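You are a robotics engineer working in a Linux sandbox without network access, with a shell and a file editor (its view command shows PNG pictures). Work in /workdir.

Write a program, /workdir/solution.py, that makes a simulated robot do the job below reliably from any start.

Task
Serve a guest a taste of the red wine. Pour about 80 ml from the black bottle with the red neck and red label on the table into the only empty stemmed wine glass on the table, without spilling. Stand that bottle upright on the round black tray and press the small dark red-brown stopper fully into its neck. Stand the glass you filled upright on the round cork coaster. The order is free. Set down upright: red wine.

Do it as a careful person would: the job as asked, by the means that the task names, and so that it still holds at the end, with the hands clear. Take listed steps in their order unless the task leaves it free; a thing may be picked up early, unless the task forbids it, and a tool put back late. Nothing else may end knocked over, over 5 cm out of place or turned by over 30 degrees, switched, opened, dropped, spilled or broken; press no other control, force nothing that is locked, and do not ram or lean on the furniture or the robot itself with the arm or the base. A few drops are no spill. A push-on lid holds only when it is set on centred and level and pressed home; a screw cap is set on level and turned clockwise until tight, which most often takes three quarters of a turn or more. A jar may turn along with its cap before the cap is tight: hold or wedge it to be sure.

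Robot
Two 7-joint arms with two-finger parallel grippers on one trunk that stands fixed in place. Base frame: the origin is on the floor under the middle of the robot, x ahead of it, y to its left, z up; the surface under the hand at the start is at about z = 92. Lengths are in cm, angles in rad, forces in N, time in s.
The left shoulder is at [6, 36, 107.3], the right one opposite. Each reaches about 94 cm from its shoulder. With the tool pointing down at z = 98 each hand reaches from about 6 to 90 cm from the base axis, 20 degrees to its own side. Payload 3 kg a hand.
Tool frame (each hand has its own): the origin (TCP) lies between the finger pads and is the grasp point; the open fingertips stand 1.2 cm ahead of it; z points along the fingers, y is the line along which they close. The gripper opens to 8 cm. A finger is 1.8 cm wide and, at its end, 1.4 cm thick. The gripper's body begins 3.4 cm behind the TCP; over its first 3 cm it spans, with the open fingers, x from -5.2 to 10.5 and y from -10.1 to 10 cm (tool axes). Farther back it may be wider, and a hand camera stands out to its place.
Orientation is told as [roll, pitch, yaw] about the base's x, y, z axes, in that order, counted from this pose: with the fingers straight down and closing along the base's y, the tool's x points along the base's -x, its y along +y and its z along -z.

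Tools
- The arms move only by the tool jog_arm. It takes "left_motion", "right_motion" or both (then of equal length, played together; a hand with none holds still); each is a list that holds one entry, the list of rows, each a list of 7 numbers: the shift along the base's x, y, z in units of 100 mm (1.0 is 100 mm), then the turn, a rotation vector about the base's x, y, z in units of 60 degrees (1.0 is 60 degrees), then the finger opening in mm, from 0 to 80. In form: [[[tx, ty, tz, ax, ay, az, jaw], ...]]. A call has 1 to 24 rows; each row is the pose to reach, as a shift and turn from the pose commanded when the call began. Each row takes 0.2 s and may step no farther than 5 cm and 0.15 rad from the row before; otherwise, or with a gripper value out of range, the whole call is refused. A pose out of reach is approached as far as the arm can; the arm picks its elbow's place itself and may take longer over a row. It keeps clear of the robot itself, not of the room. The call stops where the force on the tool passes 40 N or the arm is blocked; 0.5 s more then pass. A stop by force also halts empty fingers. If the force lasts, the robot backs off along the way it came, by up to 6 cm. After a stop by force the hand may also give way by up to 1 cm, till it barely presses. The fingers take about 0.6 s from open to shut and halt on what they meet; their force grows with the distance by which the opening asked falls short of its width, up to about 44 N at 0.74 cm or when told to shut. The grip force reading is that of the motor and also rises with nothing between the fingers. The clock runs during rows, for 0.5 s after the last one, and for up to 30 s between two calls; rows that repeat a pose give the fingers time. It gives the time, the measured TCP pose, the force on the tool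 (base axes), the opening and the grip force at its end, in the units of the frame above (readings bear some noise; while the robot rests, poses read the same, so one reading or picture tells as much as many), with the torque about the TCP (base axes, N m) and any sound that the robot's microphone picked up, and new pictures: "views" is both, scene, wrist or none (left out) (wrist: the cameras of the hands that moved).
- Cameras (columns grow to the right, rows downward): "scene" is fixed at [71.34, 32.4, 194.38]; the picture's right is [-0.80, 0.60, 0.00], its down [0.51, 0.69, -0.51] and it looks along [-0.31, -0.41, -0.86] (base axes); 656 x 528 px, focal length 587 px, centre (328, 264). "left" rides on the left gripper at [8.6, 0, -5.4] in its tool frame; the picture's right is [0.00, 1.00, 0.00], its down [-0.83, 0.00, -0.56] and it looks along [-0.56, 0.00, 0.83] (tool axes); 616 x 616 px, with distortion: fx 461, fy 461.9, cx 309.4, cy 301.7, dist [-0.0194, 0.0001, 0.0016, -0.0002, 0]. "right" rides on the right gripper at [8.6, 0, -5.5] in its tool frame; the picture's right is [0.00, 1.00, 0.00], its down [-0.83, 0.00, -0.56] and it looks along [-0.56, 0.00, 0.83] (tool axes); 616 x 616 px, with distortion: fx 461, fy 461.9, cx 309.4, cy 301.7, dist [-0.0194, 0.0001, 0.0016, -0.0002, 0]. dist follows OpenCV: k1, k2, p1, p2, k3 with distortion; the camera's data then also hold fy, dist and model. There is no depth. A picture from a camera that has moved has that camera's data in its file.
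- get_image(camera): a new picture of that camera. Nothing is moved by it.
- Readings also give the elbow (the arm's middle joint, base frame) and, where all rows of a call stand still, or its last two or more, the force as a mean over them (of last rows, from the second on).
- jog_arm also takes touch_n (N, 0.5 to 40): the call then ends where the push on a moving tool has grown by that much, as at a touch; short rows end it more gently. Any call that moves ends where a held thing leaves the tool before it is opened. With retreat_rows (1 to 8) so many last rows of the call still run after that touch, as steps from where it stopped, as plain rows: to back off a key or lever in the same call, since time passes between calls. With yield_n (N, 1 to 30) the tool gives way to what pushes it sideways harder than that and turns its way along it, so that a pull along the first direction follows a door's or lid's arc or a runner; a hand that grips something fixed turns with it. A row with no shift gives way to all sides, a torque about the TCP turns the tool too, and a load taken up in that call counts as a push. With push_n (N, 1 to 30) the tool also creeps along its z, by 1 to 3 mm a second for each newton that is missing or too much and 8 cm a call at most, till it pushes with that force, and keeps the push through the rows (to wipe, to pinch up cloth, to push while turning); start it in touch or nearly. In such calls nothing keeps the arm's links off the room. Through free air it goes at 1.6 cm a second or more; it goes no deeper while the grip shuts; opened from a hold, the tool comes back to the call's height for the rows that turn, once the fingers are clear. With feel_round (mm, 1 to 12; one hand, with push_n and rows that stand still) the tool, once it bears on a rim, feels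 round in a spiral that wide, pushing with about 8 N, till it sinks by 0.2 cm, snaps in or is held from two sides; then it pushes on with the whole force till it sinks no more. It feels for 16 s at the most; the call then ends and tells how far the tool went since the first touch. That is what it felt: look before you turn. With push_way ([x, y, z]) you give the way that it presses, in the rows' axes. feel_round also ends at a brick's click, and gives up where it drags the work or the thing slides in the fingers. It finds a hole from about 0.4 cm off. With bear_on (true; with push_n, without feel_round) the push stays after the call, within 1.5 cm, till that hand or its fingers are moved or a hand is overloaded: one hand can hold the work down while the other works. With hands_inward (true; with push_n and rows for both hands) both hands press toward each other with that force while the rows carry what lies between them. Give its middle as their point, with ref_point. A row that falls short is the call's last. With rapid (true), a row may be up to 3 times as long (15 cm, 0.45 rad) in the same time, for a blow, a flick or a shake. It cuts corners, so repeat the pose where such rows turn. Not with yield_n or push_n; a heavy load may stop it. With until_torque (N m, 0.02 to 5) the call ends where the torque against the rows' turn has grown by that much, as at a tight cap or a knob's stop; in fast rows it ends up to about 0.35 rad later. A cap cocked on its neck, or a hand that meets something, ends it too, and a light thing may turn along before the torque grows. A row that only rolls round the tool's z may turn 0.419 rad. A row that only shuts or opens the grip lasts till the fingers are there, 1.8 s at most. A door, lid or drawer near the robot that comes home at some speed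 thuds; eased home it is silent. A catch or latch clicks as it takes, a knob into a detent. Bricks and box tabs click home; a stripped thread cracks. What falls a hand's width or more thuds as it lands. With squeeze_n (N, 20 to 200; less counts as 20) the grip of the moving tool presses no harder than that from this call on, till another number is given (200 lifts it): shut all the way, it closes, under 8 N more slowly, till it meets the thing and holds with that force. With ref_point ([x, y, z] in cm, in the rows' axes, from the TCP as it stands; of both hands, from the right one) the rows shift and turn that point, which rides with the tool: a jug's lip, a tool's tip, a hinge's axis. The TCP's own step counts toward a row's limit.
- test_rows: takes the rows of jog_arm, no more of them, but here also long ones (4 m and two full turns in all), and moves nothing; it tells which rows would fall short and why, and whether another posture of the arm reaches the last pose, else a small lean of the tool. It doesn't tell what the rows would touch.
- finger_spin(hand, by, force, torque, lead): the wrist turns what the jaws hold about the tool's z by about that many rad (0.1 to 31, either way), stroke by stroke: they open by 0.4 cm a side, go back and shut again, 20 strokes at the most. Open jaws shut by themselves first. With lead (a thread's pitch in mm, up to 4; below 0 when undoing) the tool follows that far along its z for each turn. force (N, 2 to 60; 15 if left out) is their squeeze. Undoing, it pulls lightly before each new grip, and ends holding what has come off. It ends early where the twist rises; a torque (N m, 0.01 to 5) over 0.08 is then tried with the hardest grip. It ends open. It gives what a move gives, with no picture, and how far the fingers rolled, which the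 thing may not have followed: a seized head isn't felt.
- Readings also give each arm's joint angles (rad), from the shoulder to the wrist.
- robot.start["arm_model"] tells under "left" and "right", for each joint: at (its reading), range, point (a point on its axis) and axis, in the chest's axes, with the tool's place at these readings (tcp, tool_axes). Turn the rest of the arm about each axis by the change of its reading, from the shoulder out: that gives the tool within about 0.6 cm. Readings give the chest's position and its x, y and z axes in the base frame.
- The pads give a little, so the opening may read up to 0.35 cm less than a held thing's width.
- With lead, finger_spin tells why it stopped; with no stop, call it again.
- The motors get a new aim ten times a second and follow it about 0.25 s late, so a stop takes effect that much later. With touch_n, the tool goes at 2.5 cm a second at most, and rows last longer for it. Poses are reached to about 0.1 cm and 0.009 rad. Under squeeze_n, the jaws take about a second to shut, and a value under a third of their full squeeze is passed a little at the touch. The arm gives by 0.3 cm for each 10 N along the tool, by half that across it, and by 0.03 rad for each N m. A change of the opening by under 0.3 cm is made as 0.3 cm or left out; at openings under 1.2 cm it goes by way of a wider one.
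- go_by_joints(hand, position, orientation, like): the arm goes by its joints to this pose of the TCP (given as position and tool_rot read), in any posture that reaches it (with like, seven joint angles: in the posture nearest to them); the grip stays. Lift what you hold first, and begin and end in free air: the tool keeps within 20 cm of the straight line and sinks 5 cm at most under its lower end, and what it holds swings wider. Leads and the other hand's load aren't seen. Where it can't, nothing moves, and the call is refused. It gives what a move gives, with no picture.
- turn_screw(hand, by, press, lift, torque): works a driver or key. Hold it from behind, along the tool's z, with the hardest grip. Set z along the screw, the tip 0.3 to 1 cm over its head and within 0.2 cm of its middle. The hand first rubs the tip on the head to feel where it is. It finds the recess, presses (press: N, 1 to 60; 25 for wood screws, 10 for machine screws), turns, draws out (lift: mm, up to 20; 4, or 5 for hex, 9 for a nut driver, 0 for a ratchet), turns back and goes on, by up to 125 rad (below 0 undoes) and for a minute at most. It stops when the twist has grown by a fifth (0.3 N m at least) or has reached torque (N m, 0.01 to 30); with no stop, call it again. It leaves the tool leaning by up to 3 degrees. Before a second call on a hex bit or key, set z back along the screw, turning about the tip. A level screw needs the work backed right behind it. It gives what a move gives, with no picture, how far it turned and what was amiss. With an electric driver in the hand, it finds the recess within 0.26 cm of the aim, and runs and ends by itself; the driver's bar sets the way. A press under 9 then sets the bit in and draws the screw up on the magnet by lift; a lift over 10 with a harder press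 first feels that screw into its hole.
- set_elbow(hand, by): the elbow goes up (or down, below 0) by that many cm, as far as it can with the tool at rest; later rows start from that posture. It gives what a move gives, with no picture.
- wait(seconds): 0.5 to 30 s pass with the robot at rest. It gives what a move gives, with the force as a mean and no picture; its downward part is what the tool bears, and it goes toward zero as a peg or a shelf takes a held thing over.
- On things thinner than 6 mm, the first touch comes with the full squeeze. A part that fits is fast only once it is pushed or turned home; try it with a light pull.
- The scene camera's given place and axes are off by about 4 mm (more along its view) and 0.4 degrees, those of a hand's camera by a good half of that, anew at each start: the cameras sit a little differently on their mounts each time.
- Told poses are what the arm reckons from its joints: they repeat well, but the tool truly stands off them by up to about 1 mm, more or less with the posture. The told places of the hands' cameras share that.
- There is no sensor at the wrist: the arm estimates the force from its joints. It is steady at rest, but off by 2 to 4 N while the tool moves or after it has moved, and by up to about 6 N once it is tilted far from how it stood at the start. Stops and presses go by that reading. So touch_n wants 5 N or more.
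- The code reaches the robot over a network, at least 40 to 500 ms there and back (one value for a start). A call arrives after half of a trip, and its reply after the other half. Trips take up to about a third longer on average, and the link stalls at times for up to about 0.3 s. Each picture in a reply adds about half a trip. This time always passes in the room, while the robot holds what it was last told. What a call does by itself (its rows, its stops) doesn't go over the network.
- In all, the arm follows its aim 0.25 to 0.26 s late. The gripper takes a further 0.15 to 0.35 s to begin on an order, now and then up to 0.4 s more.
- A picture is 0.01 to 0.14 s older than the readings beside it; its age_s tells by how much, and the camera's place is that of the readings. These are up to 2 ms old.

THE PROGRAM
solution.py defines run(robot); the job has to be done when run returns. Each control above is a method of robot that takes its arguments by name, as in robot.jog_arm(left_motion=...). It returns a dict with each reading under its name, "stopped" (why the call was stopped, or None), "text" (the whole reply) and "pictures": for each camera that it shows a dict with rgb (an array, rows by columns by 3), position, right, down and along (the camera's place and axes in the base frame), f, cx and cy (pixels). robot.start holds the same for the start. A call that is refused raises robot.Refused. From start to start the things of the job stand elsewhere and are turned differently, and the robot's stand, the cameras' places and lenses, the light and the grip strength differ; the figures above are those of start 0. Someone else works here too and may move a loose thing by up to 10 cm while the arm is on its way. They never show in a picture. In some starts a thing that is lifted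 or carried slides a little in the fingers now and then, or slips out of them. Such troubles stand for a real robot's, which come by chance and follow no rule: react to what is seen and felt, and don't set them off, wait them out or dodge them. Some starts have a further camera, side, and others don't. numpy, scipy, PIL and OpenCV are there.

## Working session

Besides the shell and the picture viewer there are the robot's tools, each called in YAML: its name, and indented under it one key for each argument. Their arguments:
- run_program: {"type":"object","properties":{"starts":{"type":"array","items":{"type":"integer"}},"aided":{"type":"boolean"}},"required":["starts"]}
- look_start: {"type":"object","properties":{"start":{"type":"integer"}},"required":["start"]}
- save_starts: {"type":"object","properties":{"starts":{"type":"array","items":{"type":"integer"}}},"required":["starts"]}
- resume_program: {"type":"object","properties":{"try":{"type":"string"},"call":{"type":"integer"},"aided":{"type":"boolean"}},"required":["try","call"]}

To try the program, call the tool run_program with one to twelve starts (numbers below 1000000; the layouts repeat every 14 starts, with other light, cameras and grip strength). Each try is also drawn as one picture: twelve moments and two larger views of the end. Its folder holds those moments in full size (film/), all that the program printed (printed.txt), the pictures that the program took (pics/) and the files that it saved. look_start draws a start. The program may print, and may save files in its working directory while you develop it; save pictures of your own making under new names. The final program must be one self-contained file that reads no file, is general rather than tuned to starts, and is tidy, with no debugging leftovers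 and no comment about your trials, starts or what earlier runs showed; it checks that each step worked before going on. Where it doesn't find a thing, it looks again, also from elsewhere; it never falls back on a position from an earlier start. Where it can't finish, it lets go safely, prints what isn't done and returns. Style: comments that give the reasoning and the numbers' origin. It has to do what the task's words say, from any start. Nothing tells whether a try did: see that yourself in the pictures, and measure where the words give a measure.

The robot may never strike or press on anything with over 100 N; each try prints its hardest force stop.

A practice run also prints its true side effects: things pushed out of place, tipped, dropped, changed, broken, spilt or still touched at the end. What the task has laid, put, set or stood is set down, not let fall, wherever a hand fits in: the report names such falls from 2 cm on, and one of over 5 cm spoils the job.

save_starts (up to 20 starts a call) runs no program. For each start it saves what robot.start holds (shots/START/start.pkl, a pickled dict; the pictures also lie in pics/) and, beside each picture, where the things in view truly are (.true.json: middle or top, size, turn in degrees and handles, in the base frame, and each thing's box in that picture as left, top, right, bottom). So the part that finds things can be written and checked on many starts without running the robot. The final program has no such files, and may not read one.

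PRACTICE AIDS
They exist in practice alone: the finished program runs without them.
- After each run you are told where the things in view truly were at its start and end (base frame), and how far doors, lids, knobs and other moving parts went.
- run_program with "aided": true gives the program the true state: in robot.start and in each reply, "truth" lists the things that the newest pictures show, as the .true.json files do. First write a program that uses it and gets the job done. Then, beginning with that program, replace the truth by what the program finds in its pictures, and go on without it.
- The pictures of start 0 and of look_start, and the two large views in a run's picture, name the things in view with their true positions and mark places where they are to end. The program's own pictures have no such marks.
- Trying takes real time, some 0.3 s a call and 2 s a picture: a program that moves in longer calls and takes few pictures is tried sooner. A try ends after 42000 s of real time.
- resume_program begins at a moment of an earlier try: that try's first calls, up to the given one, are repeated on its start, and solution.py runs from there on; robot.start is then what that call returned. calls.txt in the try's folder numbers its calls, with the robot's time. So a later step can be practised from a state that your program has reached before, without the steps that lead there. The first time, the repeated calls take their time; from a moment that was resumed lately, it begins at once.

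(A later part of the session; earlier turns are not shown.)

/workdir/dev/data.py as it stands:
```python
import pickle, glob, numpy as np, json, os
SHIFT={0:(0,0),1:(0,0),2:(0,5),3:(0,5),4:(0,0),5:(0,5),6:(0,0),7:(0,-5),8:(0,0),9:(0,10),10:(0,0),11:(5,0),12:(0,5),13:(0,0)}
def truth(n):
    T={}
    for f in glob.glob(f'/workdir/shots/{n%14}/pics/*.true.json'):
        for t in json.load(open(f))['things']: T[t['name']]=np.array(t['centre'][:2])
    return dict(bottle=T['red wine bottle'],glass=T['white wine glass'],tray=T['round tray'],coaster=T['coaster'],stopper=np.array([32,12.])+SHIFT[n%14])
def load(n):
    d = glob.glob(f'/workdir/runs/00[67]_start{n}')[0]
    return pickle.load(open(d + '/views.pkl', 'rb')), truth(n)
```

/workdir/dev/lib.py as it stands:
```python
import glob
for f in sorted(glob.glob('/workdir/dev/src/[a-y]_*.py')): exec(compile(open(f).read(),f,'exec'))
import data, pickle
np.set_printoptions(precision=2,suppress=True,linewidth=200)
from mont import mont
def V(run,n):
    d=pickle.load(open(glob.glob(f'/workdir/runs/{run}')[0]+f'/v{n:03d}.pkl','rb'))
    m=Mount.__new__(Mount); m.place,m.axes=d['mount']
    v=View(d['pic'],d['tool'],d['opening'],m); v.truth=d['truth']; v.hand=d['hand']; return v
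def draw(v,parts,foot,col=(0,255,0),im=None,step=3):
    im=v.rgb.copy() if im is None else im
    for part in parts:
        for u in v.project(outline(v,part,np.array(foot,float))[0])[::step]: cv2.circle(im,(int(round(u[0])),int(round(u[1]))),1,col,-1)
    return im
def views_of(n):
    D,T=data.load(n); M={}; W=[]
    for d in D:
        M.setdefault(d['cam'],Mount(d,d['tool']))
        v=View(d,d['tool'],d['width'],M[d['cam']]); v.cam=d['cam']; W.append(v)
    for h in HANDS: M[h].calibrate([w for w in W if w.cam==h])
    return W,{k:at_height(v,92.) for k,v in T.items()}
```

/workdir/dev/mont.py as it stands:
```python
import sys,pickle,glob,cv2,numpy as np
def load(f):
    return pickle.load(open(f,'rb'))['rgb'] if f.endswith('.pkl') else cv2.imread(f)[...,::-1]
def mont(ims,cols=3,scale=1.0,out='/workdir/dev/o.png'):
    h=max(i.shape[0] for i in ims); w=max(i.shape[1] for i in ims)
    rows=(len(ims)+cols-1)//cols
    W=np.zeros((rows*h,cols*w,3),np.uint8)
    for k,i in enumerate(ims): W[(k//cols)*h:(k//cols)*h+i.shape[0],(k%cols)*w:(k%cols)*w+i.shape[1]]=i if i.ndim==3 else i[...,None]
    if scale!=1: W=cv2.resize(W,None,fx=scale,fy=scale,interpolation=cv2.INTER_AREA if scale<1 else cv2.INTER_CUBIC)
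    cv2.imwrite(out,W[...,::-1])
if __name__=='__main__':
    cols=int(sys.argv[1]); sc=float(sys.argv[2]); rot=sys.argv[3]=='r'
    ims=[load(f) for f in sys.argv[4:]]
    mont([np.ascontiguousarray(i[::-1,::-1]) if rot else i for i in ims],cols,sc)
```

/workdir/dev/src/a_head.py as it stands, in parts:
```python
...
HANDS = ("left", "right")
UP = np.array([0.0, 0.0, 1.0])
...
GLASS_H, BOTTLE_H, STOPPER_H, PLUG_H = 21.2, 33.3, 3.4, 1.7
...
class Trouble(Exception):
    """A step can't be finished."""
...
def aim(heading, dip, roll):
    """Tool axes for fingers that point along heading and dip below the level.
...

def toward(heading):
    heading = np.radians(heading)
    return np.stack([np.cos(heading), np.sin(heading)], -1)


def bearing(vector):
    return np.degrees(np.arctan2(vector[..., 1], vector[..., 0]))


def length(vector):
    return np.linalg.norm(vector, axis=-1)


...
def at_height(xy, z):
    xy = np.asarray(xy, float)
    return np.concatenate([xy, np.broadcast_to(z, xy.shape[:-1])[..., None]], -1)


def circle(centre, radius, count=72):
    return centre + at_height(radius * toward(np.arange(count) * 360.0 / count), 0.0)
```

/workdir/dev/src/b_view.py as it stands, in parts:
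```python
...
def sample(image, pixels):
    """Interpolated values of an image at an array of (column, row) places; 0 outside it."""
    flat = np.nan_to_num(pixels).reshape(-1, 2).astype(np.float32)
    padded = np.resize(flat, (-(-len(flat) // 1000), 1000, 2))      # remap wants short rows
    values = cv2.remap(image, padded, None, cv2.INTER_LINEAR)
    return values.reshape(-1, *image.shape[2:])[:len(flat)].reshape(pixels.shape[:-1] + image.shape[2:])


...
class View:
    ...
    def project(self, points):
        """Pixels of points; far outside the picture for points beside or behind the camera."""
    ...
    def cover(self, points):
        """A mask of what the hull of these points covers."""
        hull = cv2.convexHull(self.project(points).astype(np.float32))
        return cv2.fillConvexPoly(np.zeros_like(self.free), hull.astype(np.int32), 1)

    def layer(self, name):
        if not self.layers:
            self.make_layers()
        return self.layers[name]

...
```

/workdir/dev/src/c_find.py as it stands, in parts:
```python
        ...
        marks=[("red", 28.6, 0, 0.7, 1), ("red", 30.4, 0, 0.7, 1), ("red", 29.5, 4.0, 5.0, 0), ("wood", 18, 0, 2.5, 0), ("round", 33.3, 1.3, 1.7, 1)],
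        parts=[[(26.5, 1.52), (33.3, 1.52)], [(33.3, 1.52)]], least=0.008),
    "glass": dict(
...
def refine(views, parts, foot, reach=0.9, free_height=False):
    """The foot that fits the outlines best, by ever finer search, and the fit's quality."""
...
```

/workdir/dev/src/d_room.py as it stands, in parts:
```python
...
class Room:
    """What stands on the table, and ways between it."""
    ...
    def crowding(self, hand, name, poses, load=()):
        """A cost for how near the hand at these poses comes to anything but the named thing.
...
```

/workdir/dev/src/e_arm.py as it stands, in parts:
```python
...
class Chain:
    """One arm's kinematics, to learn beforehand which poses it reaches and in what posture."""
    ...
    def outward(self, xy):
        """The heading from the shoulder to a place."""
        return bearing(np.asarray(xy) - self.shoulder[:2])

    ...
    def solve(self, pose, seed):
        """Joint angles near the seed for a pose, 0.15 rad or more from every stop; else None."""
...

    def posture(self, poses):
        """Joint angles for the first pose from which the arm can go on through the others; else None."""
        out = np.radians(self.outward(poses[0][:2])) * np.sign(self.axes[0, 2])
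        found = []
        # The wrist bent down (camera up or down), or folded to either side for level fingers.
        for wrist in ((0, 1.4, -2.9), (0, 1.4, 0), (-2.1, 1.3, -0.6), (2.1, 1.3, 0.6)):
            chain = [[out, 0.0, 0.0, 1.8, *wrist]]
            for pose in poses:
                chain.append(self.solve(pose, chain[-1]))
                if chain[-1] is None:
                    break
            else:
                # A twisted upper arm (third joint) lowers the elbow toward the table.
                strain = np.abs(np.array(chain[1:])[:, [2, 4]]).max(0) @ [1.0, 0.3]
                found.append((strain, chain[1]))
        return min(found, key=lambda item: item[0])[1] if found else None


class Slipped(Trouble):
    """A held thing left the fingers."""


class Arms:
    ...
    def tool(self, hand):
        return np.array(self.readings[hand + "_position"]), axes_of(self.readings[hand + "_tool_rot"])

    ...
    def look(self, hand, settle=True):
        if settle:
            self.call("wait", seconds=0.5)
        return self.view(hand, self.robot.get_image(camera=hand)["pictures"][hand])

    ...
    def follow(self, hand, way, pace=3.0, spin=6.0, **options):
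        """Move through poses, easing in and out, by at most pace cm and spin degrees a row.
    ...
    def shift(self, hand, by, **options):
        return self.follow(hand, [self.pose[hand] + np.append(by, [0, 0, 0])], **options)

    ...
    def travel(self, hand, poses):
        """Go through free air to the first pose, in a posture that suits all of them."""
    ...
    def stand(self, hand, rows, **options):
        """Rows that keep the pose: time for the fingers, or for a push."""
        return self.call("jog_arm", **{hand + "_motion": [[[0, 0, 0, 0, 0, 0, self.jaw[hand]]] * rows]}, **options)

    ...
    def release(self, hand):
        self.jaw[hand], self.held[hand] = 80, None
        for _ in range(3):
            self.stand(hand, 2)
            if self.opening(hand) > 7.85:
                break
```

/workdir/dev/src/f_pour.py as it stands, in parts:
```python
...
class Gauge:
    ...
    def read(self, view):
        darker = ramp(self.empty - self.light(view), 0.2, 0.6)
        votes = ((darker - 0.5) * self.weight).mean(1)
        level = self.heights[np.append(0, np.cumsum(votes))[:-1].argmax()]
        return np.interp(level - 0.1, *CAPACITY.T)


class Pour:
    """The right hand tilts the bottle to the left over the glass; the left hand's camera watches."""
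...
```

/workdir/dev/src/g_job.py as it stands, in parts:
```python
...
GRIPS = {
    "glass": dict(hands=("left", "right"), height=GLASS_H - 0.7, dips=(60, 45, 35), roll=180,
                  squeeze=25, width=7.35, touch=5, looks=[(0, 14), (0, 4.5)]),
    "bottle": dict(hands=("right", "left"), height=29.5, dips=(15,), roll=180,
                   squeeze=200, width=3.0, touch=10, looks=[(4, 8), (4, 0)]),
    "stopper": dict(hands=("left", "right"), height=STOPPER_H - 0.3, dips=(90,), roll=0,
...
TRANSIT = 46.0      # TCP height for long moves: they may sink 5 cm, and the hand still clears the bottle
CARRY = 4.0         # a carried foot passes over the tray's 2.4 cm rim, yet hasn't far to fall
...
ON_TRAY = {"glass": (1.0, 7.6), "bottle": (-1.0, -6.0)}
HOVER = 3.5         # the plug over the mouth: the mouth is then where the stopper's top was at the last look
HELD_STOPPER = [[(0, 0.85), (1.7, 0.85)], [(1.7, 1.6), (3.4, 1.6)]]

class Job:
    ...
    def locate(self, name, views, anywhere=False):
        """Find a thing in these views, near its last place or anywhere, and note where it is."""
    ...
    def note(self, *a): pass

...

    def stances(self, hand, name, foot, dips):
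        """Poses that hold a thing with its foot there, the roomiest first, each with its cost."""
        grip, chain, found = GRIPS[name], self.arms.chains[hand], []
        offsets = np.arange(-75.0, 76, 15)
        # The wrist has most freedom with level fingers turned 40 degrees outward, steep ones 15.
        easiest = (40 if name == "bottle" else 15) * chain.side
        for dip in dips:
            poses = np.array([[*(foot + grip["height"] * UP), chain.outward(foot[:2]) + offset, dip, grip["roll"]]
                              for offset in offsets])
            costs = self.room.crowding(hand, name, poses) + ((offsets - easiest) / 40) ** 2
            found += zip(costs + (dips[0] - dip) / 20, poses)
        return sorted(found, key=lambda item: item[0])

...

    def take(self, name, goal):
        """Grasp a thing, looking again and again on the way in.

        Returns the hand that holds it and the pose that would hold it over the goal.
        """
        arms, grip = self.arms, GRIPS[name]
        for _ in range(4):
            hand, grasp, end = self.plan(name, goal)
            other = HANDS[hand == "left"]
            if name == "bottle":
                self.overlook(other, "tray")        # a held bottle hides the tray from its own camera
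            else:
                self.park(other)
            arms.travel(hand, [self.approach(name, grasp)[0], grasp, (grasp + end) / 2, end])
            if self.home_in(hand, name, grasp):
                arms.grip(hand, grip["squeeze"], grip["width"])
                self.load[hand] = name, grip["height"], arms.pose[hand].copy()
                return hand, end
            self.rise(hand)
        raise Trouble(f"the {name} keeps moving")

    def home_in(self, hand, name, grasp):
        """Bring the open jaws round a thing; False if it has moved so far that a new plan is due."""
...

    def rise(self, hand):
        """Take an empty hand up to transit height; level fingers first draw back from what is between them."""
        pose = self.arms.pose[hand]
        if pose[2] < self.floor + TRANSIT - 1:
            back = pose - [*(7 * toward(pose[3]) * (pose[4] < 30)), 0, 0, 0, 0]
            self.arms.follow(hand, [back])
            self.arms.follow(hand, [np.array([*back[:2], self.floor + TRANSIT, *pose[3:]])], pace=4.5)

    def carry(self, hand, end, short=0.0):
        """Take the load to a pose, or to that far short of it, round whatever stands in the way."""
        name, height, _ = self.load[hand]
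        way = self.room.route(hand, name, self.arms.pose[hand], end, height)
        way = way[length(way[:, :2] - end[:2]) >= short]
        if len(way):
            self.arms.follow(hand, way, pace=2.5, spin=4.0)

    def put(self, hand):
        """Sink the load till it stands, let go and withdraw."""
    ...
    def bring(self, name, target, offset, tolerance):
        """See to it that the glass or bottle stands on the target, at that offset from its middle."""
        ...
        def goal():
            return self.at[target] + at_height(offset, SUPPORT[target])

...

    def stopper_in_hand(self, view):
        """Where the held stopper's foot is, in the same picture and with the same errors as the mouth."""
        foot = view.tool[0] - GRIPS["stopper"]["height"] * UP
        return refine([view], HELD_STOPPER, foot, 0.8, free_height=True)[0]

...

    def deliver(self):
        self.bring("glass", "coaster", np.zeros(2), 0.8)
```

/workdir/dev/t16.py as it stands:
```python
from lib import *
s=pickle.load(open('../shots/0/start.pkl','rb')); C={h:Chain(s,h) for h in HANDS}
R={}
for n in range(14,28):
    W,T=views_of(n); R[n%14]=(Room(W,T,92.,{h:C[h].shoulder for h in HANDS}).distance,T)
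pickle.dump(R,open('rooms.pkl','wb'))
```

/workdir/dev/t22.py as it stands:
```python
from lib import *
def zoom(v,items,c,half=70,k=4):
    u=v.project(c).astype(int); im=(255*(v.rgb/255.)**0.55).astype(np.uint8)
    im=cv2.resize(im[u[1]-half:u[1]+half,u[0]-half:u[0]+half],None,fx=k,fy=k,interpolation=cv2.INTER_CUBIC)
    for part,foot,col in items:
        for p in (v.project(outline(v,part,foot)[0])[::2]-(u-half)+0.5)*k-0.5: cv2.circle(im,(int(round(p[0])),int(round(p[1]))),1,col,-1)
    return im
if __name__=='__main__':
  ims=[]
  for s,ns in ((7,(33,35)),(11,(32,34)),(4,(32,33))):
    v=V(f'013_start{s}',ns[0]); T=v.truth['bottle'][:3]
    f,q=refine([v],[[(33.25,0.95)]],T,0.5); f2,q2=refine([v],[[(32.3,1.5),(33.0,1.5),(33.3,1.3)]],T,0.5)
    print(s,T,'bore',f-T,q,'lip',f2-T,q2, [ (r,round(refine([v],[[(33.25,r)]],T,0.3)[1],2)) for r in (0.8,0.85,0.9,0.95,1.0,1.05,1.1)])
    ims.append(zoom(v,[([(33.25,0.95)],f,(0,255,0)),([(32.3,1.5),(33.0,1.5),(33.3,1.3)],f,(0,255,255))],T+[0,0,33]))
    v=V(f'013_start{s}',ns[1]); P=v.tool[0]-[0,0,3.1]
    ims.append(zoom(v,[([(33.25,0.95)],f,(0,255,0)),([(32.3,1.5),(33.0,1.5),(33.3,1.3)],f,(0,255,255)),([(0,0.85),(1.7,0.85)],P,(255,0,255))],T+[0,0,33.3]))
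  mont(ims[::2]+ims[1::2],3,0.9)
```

View /workdir/dev/o.png

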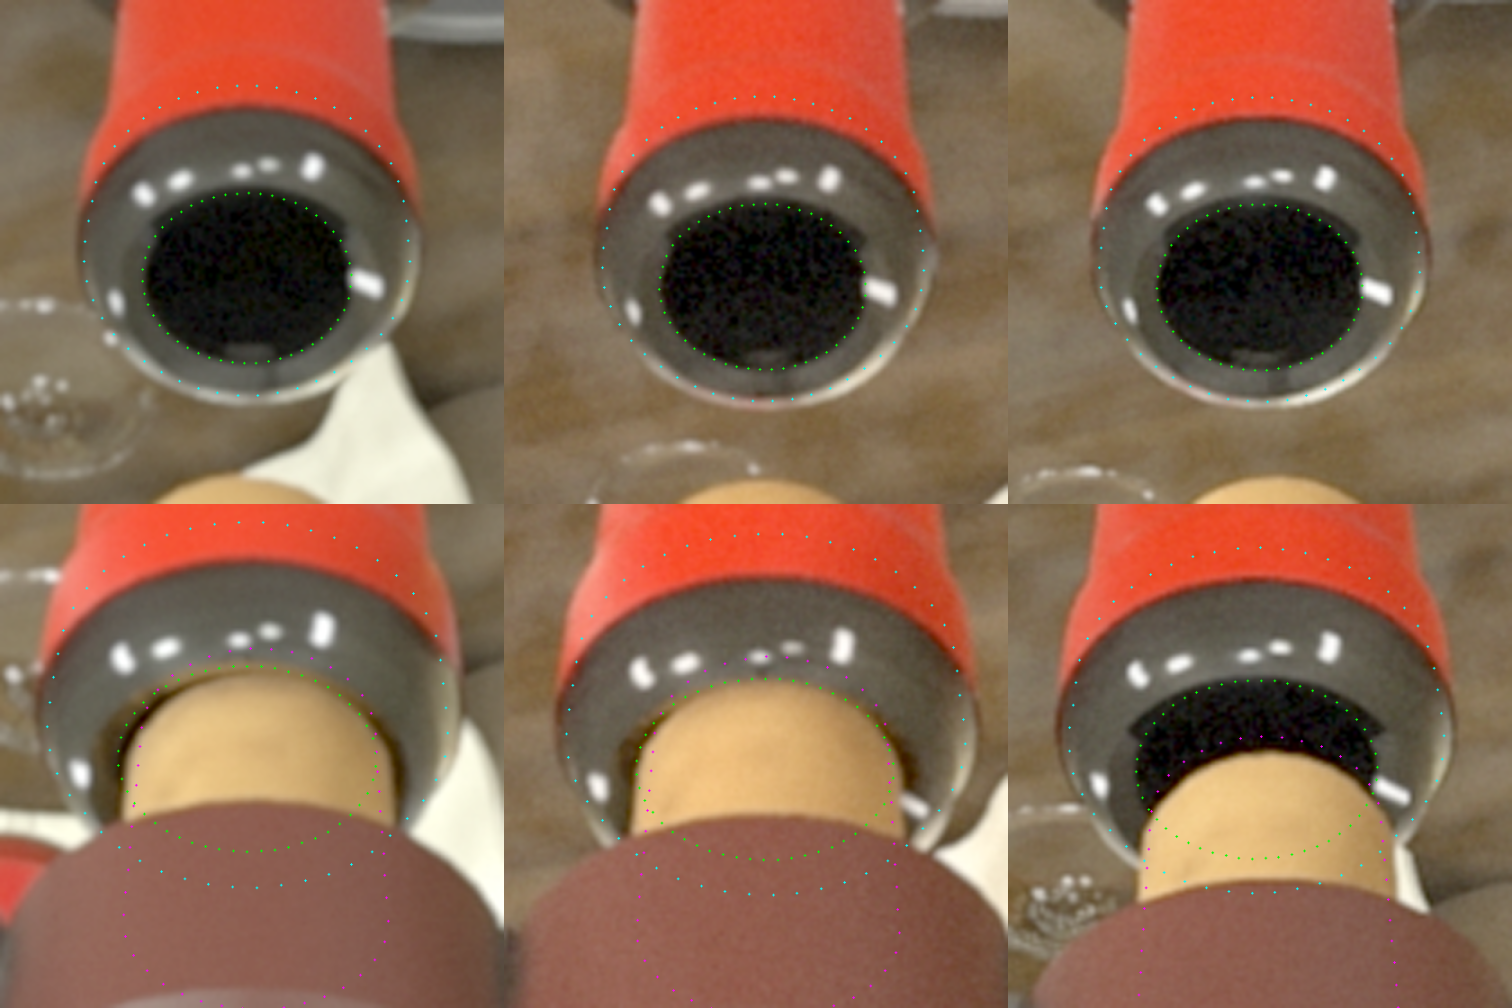

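```bash
cd /workdir/dev; cat > t23.py <<'EOF'
from t22 import *
S=((7,(33,34,35)),(11,(32,33,34)),(4,(32,33)),(1,(32,33,34)),(0,(41,42,43)))
def masked(s,n,part,foot=None):
    v=V(f'013_start{s}',n)
    if part: v.free*=1-v.cover(np.vstack([circle(v.tool[0]+(h-3.1)*UP,r) for h,r in part]))
    return v
HEAD=[(1.6,1.7),(3.4,1.7)]; ALL=[(0,1.1),(1.6,1.7),(3.4,1.7)]
def best(vs,mk,ps,foot):
    for p in ps:
        o=[refine([v],mk(*p),foot(v),0.4) for v in vs]; print(p,round(np.mean([q for f,q in o]),3),np.mean([f-foot(v) for (f,q),v in zip(o,vs)],0))
hov=[masked(s,ns[0],ALL) for s,ns in S]
bore={id(v):refine([v],[[(33.25,0.95)]],v.truth['bottle'][:3],0.5)[0] for v in hov}
print('foil ring'); best(hov,lambda h,r:[[(h,r)]],[(32.6,r) for r in (1.5,1.55,1.6,1.65)]+[(32.8,1.55),(32.8,1.6)],lambda v:bore[id(v)])
print('lip hull'); best(hov,lambda h,r,r2:[[(h,r),(33.1,r-.05),(33.3,r2)]],[(h,r,r2) for h in (32.6,32.8,33) for r in (1.55,1.6) for r2 in (1.3,1.45)],lambda v:bore[id(v)])
pl=[masked(s,ns[1],HEAD) for s,ns in S[:4]]
print('plug'); best(pl,lambda r0,h,r:[[(0,r0),(h,r),(1.7,r)]],[(r0,h,r) for r0,h in ((0.6,0.3),(0.75,0.2),(0.8,0.5),(0.8,1.7),(0.85,1.7)) for r in (0.88,0.92,0.96)],lambda v:v.tool[0]-3.1*UP)
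EOF
python3 t23.py
```

```text
foil ring
(32.6, 1.5) 0.508 [-0.01  0.01  0.  ]
(32.6, 1.55) 0.497 [ 0.13 -0.06  0.  ]
(32.6, 1.6) 0.572 [ 0.19 -0.03  0.  ]
(32.6, 1.65) 0.586 [ 0.16 -0.03  0.  ]
(32.8, 1.55) 0.537 [0.06 0.01 0.  ]
(32.8, 1.6) 0.595 [0.02 0.01 0.  ]
lip hull
(32.6, 1.55, 1.3) 0.576 [ 0.07 -0.01  0.  ]
(32.6, 1.55, 1.45) 0.532 [0.01 0.02 0.  ]
(32.6, 1.6, 1.3) 0.528 [ 0.06 -0.02  0.  ]
(32.6, 1.6, 1.45) 0.482 [0.03 0.   0.  ]
(32.8, 1.55, 1.3) 0.584 [-0.05  0.08  0.  ]
(32.8, 1.55, 1.45) 0.58 [-0.03  0.04  0.  ]
(32.8, 1.6, 1.3) 0.584 [0.01 0.01 0.  ]
(32.8, 1.6, 1.45) 0.581 [-0.01  0.01  0.  ]
(33, 1.55, 1.3) 0.583 [-0.09  0.08  0.  ]
(33, 1.55, 1.45) 0.585 [-0.15  0.11  0.  ]
(33, 1.6, 1.3) 0.576 [-0.09  0.05  0.  ]
(33, 1.6, 1.45) 0.586 [-0.06  0.02  0.  ]
plug
(0.6, 0.3, 0.88) 0.539 [-0.05  0.01  0.  ]
(0.6, 0.3, 0.92) 0.531 [ 0.   -0.01  0.  ]
(0.6, 0.3, 0.96) 0.51 [ 0.04 -0.01  0.  ]
(0.75, 0.2, 0.88) 0.538 [ 0.05 -0.02  0.  ]
(0.75, 0.2, 0.92) 0.529 [ 0.09 -0.04  0.  ]
(0.75, 0.2, 0.96) 0.511 [ 0.13 -0.02  0.  ]
(0.8, 0.5, 0.88) 0.517 [ 0.09 -0.03  0.  ]
(0.8, 0.5, 0.92) 0.518 [ 0.09 -0.02  0.  ]
(0.8, 0.5, 0.96) 0.522 [ 0.09 -0.03  0.  ]
(0.8, 1.7, 0.88) 0.515 [ 0.1  -0.03  0.  ]
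(0.8, 1.7, 0.92) 0.511 [ 0.09 -0.03  0.  ]
(0.8, 1.7, 0.96) 0.509 [ 0.09 -0.02  0.  ]
(0.85, 1.7, 0.88) 0.527 [ 0.16 -0.05  0.  ]
(0.85, 1.7, 0.92) 0.523 [ 0.15 -0.06  0.  ]
(0.85, 1.7, 0.96) 0.52 [ 0.15 -0.05  0.  ]
```

```bash
cd /workdir/dev; cat > t24.py <<'EOF'
from t22 import *
S=((7,(33,34,35)),(11,(32,33,34)),(4,(32,33)),(1,(32,33,34)),(0,(41,42,43)))
def masked(s,n,part,z=3.1):
    v=V(f'013_start{s}',n)
    if part: v.free*=1-v.cover(np.vstack([circle(v.tool[0]+(h-z)*UP,r) for h,r in part]))
    return v
HEAD=[(1.6,1.7),(3.4,1.7)]; ALL=[(0,1.0),(1.6,1.7),(3.4,1.7)]
MOUTH=[[(33.25,0.95)],[(32.8,1.6),(33.1,1.55),(33.3,1.35)]]
for s,ns in S:
    z=3.1+(0.75 if s==0 else 0)
    for n in ns:
        v=masked(s,n,ALL,z); B=v.truth['bottle'][:3]; St=v.truth['stopper'][:3]
        m=refine([v],MOUTH,B,0.5)[0]; P=v.tool[0]-z*UP
        p=refine([masked(s,n,HEAD,z)],[[(0,0.7),(0.25,0.9),(1.7,0.92)]],P,0.5)[0]
        h=refine([masked(s,n,None)],[[(1.7,1.6)]],P,0.5)[0]
        d=np.array([toward(bearing(v.tool[0]-v.eye)),toward(bearing(v.tool[0]-v.eye)+90)])
        print(s,n,'gap %.2f'%(P[2]-125.7),'true miss',d@(B-St)[:2],'mouth-plug',d@(m-p)[:2],'mouth-head',d@(m-h)[:2],'mouth-tcp',d@(m-P)[:2],'stopper foot z',St[2], 'plug-tcp',d@(p-P)[:2])
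EOF
python3 t24.py
```

```text
7 33 gap 3.47 true miss [ 0.13 -0.06] mouth-plug [0.15 0.  ] mouth-head [-0.21 -0.02] mouth-tcp [ 0.25 -0.02] stopper foot z 129.2 plug-tcp [ 0.11 -0.02]
7 34 gap 0.69 true miss [ 0.13 -0.06] mouth-plug [ 0.24 -0.02] mouth-head [-0.16 -0.04] mouth-tcp [ 0.29 -0.02] stopper foot z 126.4 plug-tcp [ 0.05 -0.01]
7 35 gap -0.03 true miss [ 0.13 -0.06] mouth-plug [ 0.23 -0.07] mouth-head [-0.15 -0.11] mouth-tcp [ 0.32 -0.09] stopper foot z 125.7 plug-tcp [ 0.09 -0.02]
11 32 gap 3.52 true miss [ 0.22 -0.04] mouth-plug [ 0.32 -0.02] mouth-head [-0.09 -0.05] mouth-tcp [ 0.37 -0.04] stopper foot z 129.3 plug-tcp [ 0.05 -0.02]
11 33 gap 0.69 true miss [ 0.13 -0.06] mouth-plug [ 0.29 -0.01] mouth-head [-0.15 -0.03] mouth-tcp [ 0.33 -0.03] stopper foot z 126.4 plug-tcp [ 0.03 -0.02]
11 34 gap -0.06 true miss [ 0.13 -0.06] mouth-plug [ 0.31 -0.03] mouth-head [-0.1 -0. ] mouth-tcp [ 0.38 -0.04] stopper foot z 125.7 plug-tcp [ 0.07 -0.01]
4 32 gap 3.47 true miss [ 0.05 -0.19] mouth-plug [ 0.24 -0.13] mouth-head [-0.11 -0.11] mouth-tcp [ 0.27 -0.12] stopper foot z 129.1 plug-tcp [0.03 0.01]
4 33 gap 0.75 true miss [ 0.03 -0.1 ] mouth-plug [ 0.25 -0.09] mouth-head [-0.12 -0.09] mouth-tcp [ 0.26 -0.08] stopper foot z 126.4 plug-tcp [0.01 0.  ]
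1 32 gap 3.52 true miss [0.09 0.03] mouth-plug [ 0.26 -0.  ] mouth-head [-0.07  0.02] mouth-tcp [ 0.32 -0.02] stopper foot z 129.2 plug-tcp [ 0.06 -0.01]
1 33 gap 0.71 true miss [0.09 0.03] mouth-plug [0.25 0.  ] mouth-head [0.75 0.08] mouth-tcp [ 0.26 -0.  ] stopper foot z 126.4 plug-tcp [ 0.01 -0.01]
1 34 gap -0.04 true miss [0.19 0.07] mouth-plug [ 0.34 -0.01] mouth-head [0.   0.02] mouth-tcp [0.39 0.  ] stopper foot z 125.7 plug-tcp [0.05 0.02]
0 41 gap 2.76 true miss [ 0.14 -0.04] mouth-plug [ 0.02 -0.07] mouth-head [0.47 0.15] mouth-tcp [ 0.26 -0.05] stopper foot z 128.8 plug-tcp [0.24 0.02]
0 42 gap -0.04 true miss [0.09 0.05] mouth-plug [ 0.19 -0.01] mouth-head [-0.12 -0.03] mouth-tcp [ 0.25 -0.03] stopper foot z 125.7 plug-tcp [ 0.06 -0.03]
0 43 gap -0.05 true miss [0.09 0.05] mouth-plug [ 0.17 -0.02] mouth-head [-0.16 -0.04] mouth-tcp [ 0.21 -0.02] stopper foot z 125.7 plug-tcp [ 0.03 -0.01]
```

```bash
cd /workdir/dev; grep -h heard ../runs/013_start*/log.txt | cut -c1-200; python3 - <<'EOF'
p='src/g_job.py'; s=open(p).read()
old=s[s.index('    def stopper_in_hand'):s.index('    def deliver')]
new='''    def plug_miss(self, view, depth):
        """How far the bore lies from the tip of the plug, which hangs that far under the TCP.

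        Both are found in one picture, so the camera's own errors drop out.
        """
        tip, free = view.tool[0] - depth * UP, view.free
        head = np.vstack([circle(tip + height * UP, 1.7) for height in (1.6, STOPPER_H)])
        view.free = free * (1 - view.cover(head))
        tip = refine([view], [PLUG], tip, 0.2)[0]
        view.free = free * (1 - view.cover(np.vstack([head, circle(tip, 1.0)])))
        self.at["bottle"] = refine([view], MOUTH, self.at["bottle"], 0.5)[0]
        self.note("plug", np.append(tip - view.tool[0], self.at["bottle"][:2] - tip[:2]), 0, True)
        return at_height(self.at["bottle"][:2] - tip[:2], 0.0)

    def plugged(self, view):
        """Whether the stopper's head, not its pale plug, shows just over the lip."""
        near = 0.9 * toward(bearing(view.eye - self.at["bottle"]) + np.linspace(-40, 40, 9))
        pixels = view.project(self.at["bottle"] + at_height(near, BOTTLE_H + 0.3))
        return sample(view.layer("maroon"), pixels).mean() > 0.5

    def insert(self, hand):
        """Push the held stopper into the neck. The bore forgives 1 mm, and the bottle is
        too light to feel round on, so after a miss the plug is lifted and aimed anew."""
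        arms, depth = self.arms, GRIPS["stopper"]["height"]
        for _ in range(4):
            view = arms.look(hand)
            if not self.locate("bottle", [view]):
                raise Trouble("the bottle's mouth isn't to be seen")
            off = at_height(self.at["bottle"][:2] - view.tool[0][:2], 0.0)
            if length(off) < 0.8:
                break
            arms.shift(hand, off)
        lip = self.at["bottle"][2] + BOTTLE_H
        for attempt in range(10):
            # Should the pictures mislead, later attempts are spread round their aim.
            aside = self.plug_miss(view, depth) + at_height(0.12 * toward(137.0 * attempt) * (attempt > 2), 0.0)
            here = pose_at(arms.tool(hand)[0], arms.pose[hand])
            over = here + [*aside, 0, 0, 0]
            near = pose_at(at_height(over[:2], lip + depth + 0.4), over)
            arms.follow(hand, [pose_at(here[:3] + 0.5 * UP * (attempt > 0), here), over + [0, 0, 0.5 * (attempt > 0), 0, 0, 0]], pace=0.5)
            arms.follow(hand, [near], pace=0.6, touch_n=6)
            arms.stand(hand, 12, push_n=25)
            view = arms.look(hand)
            self.note("pushed", np.array([arms.tool(hand)[0][2] - lip]), self.plugged(view), True)
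            if self.plugged(view):
                return
            depth = arms.tool(hand)[0][2] - lip     # it stands on the lip, however it has slid
        raise Trouble("the stopper doesn't go into the neck")

    def press_home(self, hand):
        """Press on the stopper's top with shut fingers, and check its seat by their height."""
        arms = self.arms
        top = self.at["bottle"] + (BOTTLE_H + STOPPER_H - PLUG_H + FINGERTIP) * UP
        arms.follow(hand, [pose_at(top + 2 * UP, arms.pose[hand])])
        arms.jaw[hand] = 0
        arms.stand(hand, 3)
        arms.stand(hand, 18, push_n=30)
        proud = arms.tool(hand)[0][2] - top[2]
        self.note("proud", np.array([proud]), 0, True)
        arms.follow(hand, [pose_at(top + 2 * UP, arms.pose[hand])])
        arms.release(hand)
        if abs(proud) > 0.3:
            raise Trouble(f"the stopper's top is {proud:.1f} cm off its seat")

    def stopper(self):
        """Set the stopper into the neck of the bottle on the tray and press it home."""
        arms = self.arms
        self.bring("bottle", "tray", np.zeros(2), 8.5)
        hand, end = self.take("stopper", self.at["bottle"] + (BOTTLE_H + HOVER) * UP)
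        arms.shift(hand, (end[2] - arms.pose[hand][2]) * UP)
        self.carry(hand, end)
        self.insert(hand)
        arms.release(hand)
        del self.load[hand], self.kind["stopper"]
        self.kind["bottle"] = "stoppered bottle"
        self.at["stopper"] = self.at["bottle"] + (BOTTLE_H - PLUG_H) * UP
        self.press_home(hand)
        self.corked = True
        self.rise(hand)

'''
s=s.replace(old,new)
s=s.replace('''HELD_STOPPER = [[(0, 0.85), (1.7, 0.85)], [(1.7, 1.6), (3.4, 1.6)]]''','''MOUTH = [[(33.3, 0.95)], [(32.85, 1.6), (33.15, 1.55), (33.35, 1.35)]]      # the black bore and the lip
PLUG = [(0, 0.85), (PLUG_H, 0.92)]
FINGERTIP = 1.2     # ahead of the TCP''')
old=s[s.index('    def rise'):s.index('    def carry')]
new='''    def rise(self, hand):
        """Take an empty hand up to transit height; level fingers first draw back from what is between them."""
        arms, chain, pose = self.arms, self.arms.chains[hand], self.arms.pose[hand]
        if pose[2] > self.floor + TRANSIT - 1:
            return
        if pose[4] < 30:
            pose = pose - [*(7 * toward(pose[3])), 0, 0, 0, 0]
            arms.follow(hand, [pose])
        # Far out, the arm only gets that high by coming in as well, once it is over the bottle's top.
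        for inward in (0, 4, 8, 12, 16, 20):
            top = pose_at(at_height(pose[:2] - inward * toward(chain.outward(pose[:2])), self.floor + TRANSIT), pose)
            joints = chain.solve(top, arms.readings[hand + "_joint angles"])
            if joints is not None and joints[3] > 0.9:
                break
        arms.follow(hand, [pose_at(at_height(pose[:2], max(pose[2], top[2] - 8)), pose), top], pace=4.5)

'''
s=s.replace(old,new)
old=s[s.index('    def stances'):s.index('    def take')]
new='''    def stances(self, hand, name, foot, dips, easiest):
        """Poses that hold a thing with its foot there, the roomiest first, each with its cost.

        The fingers point outward from the shoulder, turned by an offset that is best near easiest.
        """
        grip, chain, found = GRIPS[name], self.arms.chains[hand], []
        offsets = np.arange(-75.0, 76, 15)
        for dip in dips:
            poses = np.array([[*(foot + grip["height"] * UP), chain.outward(foot[:2]) + offset, dip, grip["roll"]]
                              for offset in offsets])
            costs = self.room.crowding(hand, name, poses) + ((offsets - easiest) / 40) ** 2
            found += zip(costs + (dips[0] - dip) / 20, poses)
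        return sorted(found, key=lambda item: item[0])

    def approach(self, name, pose):
        """The way in to a grasp: a pose at transit height, then those for looking."""
        way = [pose + [*(-back * toward(pose[3])), up, 0, 0, 0] for back, up in GRIPS[name]["looks"]]
        return [pose_at(at_height(way[0][:2], self.floor + TRANSIT), pose)] + way

    def plan(self, name, goal):
        """A hand and the poses by which it takes a thing and brings it over the goal."""
        over = at_height(goal[:2], max(goal[2], self.floor + CARRY))
        for hand in GRIPS[name]["hands"]:
            chain = self.arms.chains[hand]
            # The wrist has most freedom with level fingers turned 40 degrees outward, steep ones 15.
            easiest = (40 if name == "bottle" else 15) * chain.side
            for cost, grasp in self.stances(hand, name, self.at[name], GRIPS[name]["dips"], easiest):
                way = [self.approach(name, grasp)[0], grasp]
                if cost > 40 or chain.posture(way) is None:
                    continue
                for cost, end in self.stances(hand, name, over, [grasp[4]], grasp[3] - chain.outward(grasp[:2]))[:5]:
                    if cost < 40 and chain.posture(way + [end]) is not None:
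                        return hand, way + [end]
        raise Trouble(f"no hand can bring the {name} to its place")

'''
s=s.replace(old,new)
s=s.replace('''            hand, grasp, end = self.plan(name, goal)
''','''            hand, way = self.plan(name, goal)
''').replace('''            arms.travel(hand, [self.approach(name, grasp)[0], grasp, (grasp + end) / 2, end])
            if self.home_in(hand, name, grasp):''','''            arms.travel(hand, way)
            if self.home_in(hand, name, way[1]):''').replace("return hand, end\n","return hand, way[-1]\n")
open(p,'w').write(s)

p='src/a_head.py'; s=open(p).read()
s=s.replace('''def toward(heading):''','''def pose_at(place, like):
    return np.append(place, like[3:])


def toward(heading):''')
open(p,'w').write(s)

p='src/e_arm.py'; s=open(p).read()
old=s[s.index('    def posture'):s.index('class Slipped')]
new='''    def posture(self, poses):
        """Joint angles for the first pose from which the arm can go on through the others; else None."""
        out = np.radians(self.outward(poses[0][:2])) * np.sign(self.axes[0, 2])
        way = np.vstack([poses[0], *(np.linspace(start, end, 6)[1:] for start, end in zip(poses, poses[1:]))])
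        found = []
        # The wrist bent down (camera up or down), or folded to either side for level fingers.
        for wrist in ((0, 1.4, -2.9), (0, 1.4, 0), (-2.1, 1.3, -0.6), (2.1, 1.3, 0.6)):
            chain = [[out, 0.0, 0.0, 1.8, *wrist]]
            for pose in way:
                chain.append(self.solve(pose, chain[-1]))
                # A leap between two near poses means that the wrist would have to flip.
                if chain[-1] is None or len(chain) > 2 and np.abs(chain[-1] - chain[-2]).max() > 0.7:
                    break
            else:
                # A twisted upper arm (third joint) lowers the elbow toward the table.
                strain = np.abs(np.array(chain[1:])[:, [2, 4]]).max(0) @ [1.0, 0.3]
                found.append((strain, chain[1]))
        return min(found, key=lambda item: item[0])[1] if found else None


'''
s=s.replace(old,new)
open(p,'w').write(s)
p='src/c_find.py'; s=open(p).read()
s=s.replace("parts=[[(26.5, 1.52), (33.3, 1.52)], [(33.3, 1.52)]], least=0.008","parts=[[(26.5, 1.52), (33.0, 1.56)], [(32.85, 1.6)], [(33.3, 0.95)]], least=0.008")
open(p,'w').write(s)
EOF
cat > t25.py <<'EOF'
from lib import *
import time
s=pickle.load(open('../shots/0/start.pkl','rb'))
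class Rb: start=s
R=pickle.load(open('rooms.pkl','rb'))
for n,(D,T) in R.items():
    j=Job(Rb); j.at=dict(T); j.room=Room.__new__(Room); j.room.at=j.at; j.room.floor=92.; j.room.distance=D; j.room.shoulders={h:j.arms.chains[h].shoulder for h in HANDS}
    p=Pour(j); o=f'{n:2d}'
    def P(name,goal):
        t=time.time()
        try: h,w=j.plan(name,goal)
        except Trouble: return ' | NONE'
        c=j.arms.chains[h]; q=c.posture(w)
        if name!='stopper': j.at[name]=goal
        return f' | {h[0]} d{w[1][4]:.0f} {w[1][3]-c.outward(w[1][:2]):3.0f}>{w[2][3]-c.outward(w[2][:2]):3.0f} q3{q[2]:4.1f} q5{q[4]:4.1f} c{j.room.crowding(h,name,w[1][None])[0]:4.1f} {time.time()-t:.1f}s'
    for name,(a,l) in ON_TRAY.items(): o+=P(name,T['tray']+at_height(a*toward(p.heading)+l*toward(p.heading+90),.4))
    o+=P('stopper',j.at['bottle']+36.8*UP); o+=P('glass',T['coaster']+.6*UP); print(o)
EOF
python3 t16.py; python3 t25.py
```

```text
 263.9 jog_ l [ 49.59  -3.23 127.74] q[ 0.6  0.1  0.1  1.4 -0.   1.6  0.3] F[ 2.  0. 29.] w3.04 {'push_n': 30}   [('heard', 'snap')]
 205.4 jog_ l [ 52.84   1.85 125.82] q[ 0.6  0.1  0.   1.5 -0.   1.6  0.3] F[ 4. -3. 27.] w3.15 {'push_n': 30}   [('heard', 'snap')]
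 223.6 jog_ l [ 52.06   7.54 127.05] q[ 0.6 -0.  -0.   1.6  0.   1.6  0.3] F[-1.  1. 29.] w3.06 {'push_n': 30}   [('heard', 'snap')]
 0 | l d35 -15>-15 q3 1.0 q5-0.1 c 1.2 0.4s | r d15 -45>-45 q3 0.1 q5-1.3 c 0.0 0.1s | l d90  15> 15 q3 0.0 q5 0.0 c 0.0 0.1s | l d60 -15>  0 q3-0.1 q5 0.1 c 0.0 0.4s
 1 | l d35  15> 15 q3 0.1 q5-0.4 c 0.0 0.1s | r d15 -45>-45 q3 0.1 q5-1.3 c 0.0 0.1s | l d90  15> 15 q3 0.0 q5 0.0 c 0.0 0.1s | l d60 -15>  0 q3-0.1 q5 0.1 c 0.0 0.2s
 2 | l d45   0>  0 q3-0.0 q5-0.0 c 0.3 0.2s | r d15 -45>-45 q3 0.1 q5-1.3 c 0.0 0.1s | r d90 -15>-15 q3-0.0 q5 0.0 c 0.0 0.8s | l d60 -15>-15 q3-0.1 q5 0.1 c 0.0 0.2s
 3 | l d45  15> 15 q3 0.0 q5-0.3 c 0.0 0.3s | r d15 -60>-60 q3 0.1 q5-1.3 c 1.8 0.1s | r d90 -15>-15 q3-0.0 q5 0.0 c 0.0 0.8s | l d60 -15> 15 q3-0.1 q5 0.1 c 0.0 0.1s
 4 | l d45  15> 15 q3 0.2 q5-0.4 c 0.0 0.4s | r d15 -45>-45 q3 0.1 q5-1.3 c 0.0 0.2s | l d90  15> 15 q3 0.0 q5 0.0 c 0.0 0.1s | l d60 -15>  0 q3-0.1 q5 0.1 c 0.0 0.1s
 5 | l d60  15> 15 q3 0.0 q5-0.2 c 0.0 0.1s | r d15 -15>-15 q3 0.1 q5-1.1 c 3.4 0.1s | r d90 -15>-15 q3-0.0 q5 0.0 c 4.4 0.8s | l d35   0> 75 q3-0.5 q5-0.7 c 0.2 1.6s
 6 | l d60  15> 15 q3 0.0 q5-0.2 c 0.0 0.1s | r d15 -45>-45 q3 0.1 q5-1.3 c 0.0 0.1s | l d90  15> 15 q3 0.0 q5 0.0 c 0.0 0.1s | l d60 -15>-15 q3-0.1 q5 0.1 c 0.0 0.2s
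 7 | l d45  15> 15 q3 0.2 q5-0.4 c 0.0 0.4s | r d15 -30>-30 q3-0.0 q5-1.2 c 0.6 0.1s | NONE | l d60 -15>  0 q3-0.8 q5 0.0 c 0.5 0.3s
 8 | l d45  15> 15 q3 0.1 q5-0.3 c 0.0 0.3s | r d15 -45>-45 q3 0.1 q5-1.3 c 0.0 0.1s | l d90  15> 15 q3 0.0 q5 0.0 c 0.0 0.1s | l d60 -15>  0 q3-0.1 q5 0.1 c 0.0 0.4s
 9 | l d45  15> 15 q3 0.0 q5-0.3 c 0.3 0.1s | r d15  15> 15 q3 1.0 q5-0.1 c 0.8 0.2s | NONE | l d60 -15> 30 q3-0.6 q5-0.3 c 0.3 0.5s
10 | l d45   0>  0 q3 0.0 q5-0.0 c 1.0 0.3s | r d15 -45>-45 q3 0.1 q5-1.3 c 0.0 0.1s | l d90  15> 15 q3 0.0 q5 0.0 c 0.0 0.1s | l d60 -15>-15 q3-0.1 q5 0.1 c 0.0 0.2s
11 | l d35  15> 15 q3 0.3 q5-0.5 c 0.0 0.3s | r d15 -45>-45 q3 0.1 q5-1.3 c 0.0 0.2s | l d90  15> 15 q3 0.0 q5 0.0 c 0.0 0.1s | l d60 -15> 15 q3-0.1 q5 0.1 c 0.1 0.2s
12 | l d60  15> 15 q3 0.0 q5-0.2 c 0.0 0.1s | r d15 -45>-45 q3 0.1 q5-1.3 c 0.0 0.1s | r d90 -15>-15 q3-0.0 q5 0.0 c 0.0 0.8s | l d60 -15>-15 q3-0.6 q5-0.4 c 0.0 0.2s
13 | l d35  15> 15 q3 0.2 q5-0.5 c 0.0 0.5s | r d15 -45>-45 q3 0.1 q5-1.3 c 0.3 0.1s | l d90  15> 15 q3 0.0 q5 0.0 c 0.0 0.1s | l d60 -15>  0 q3-0.1 q5 0.1 c 0.0 0.3s
```

```bash
cd /workdir/dev; cat > t26.py <<'EOF'
from lib import *
s=pickle.load(open('../shots/0/start.pkl','rb')); C={h:Chain(s,h) for h in HANDS}
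print(C['left'].limits)
for h in HANDS:
  c=C[h]
  for xy in ((32,7),(32,17),(32,22),(26,26),(60.5,1.6),(55,14)):
    o=f'{h} {xy}'
    for z in (138,132.3,115,95.1):
        pose=np.array([*xy,z,c.outward(xy)+15*c.side,90,0]); L=c.limits.copy(); c.limits=L+np.array([[-.15],[.15]])
        q=c.posture([pose]); c.limits=L
        o+=f' | {z} '+('-' if q is None else str(q[[1,2,3,5]].round(2)))
    print(o)
EOF
python3 t26.py
```

```text
[[-2.86 -1.73 -2.86  0.1  -2.86 -0.58 -3.65]
 [ 2.86  1.73  2.86  3.04  2.86  3.12  2.08]]
left (32, 7) | 138 [-0.39  0.01  1.66  1.86] | 132.3 [-0.46  0.01  1.89  1.72] | 115 [-0.54  0.01  2.39  1.28] | 95.1 [-0.28  0.02  2.73  0.7 ]
left (32, 17) | 138 [-0.57  0.01  1.81  1.9 ] | 132.3 [-0.65  0.02  2.03  1.77] | 115 [-0.76  0.02  2.55  1.36] | 95.1 [-0.52  0.02  2.93  0.73]
left (32, 22) | 138 [-0.64  0.02  1.86  1.93] | 132.3 [-0.73  0.02  2.07  1.8 ] | 115 - | 95.1 [-0.63  0.03  3.    0.77]
left (26, 26) | 138 - | 132.3 - | 115 - | 95.1 -
left (60.5, 1.6) | 138 - | 132.3 - | 115 [ 0.27 -0.    1.51  1.36] | 95.1 [ 0.41 -0.01  1.82  0.91]
left (55, 14) | 138 [0.1  0.   1.12 1.91] | 132.3 [-0.    0.    1.42  1.73] | 115 [-0.08  0.    1.95  1.26] | 95.1 [0.13 0.   2.24 0.77]
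right (32, 7) | 138 [-0.03  0.    1.29  1.88] | 132.3 [-0.12  0.    1.55  1.71] | 115 [-0.18  0.    2.07  1.25] | 95.1 [0.04 0.   2.36 0.74]
right (32, 17) | 138 [ 0.43 -0.    0.62  2.09] | 132.3 [ 0.2  -0.    1.15  1.79] | 115 [ 0.09 -0.    1.75  1.3 ] | 95.1 [ 0.27 -0.    2.04  0.83]
right (32, 22) | 138 - | 132.3 [ 0.47 -0.01  0.74  1.93] | 115 [ 0.24 -0.    1.55  1.35] | 95.1 [ 0.39 -0.01  1.86  0.89]
right (26, 26) | 138 - | 132.3 - | 115 [ 0.29 -0.    1.48  1.37] | 95.1 [ 0.43 -0.01  1.79  0.92]
right (60.5, 1.6) | 138 - | 132.3 - | 115 [ 0.33 -0.    1.42  1.39] | 95.1 [ 0.46 -0.01  1.74  0.94]
right (55, 14) | 138 - | 132.3 - | 115 [ 0.49 -0.01  1.18  1.47] | 95.1 [ 0.58 -0.01  1.55  1.01]
```

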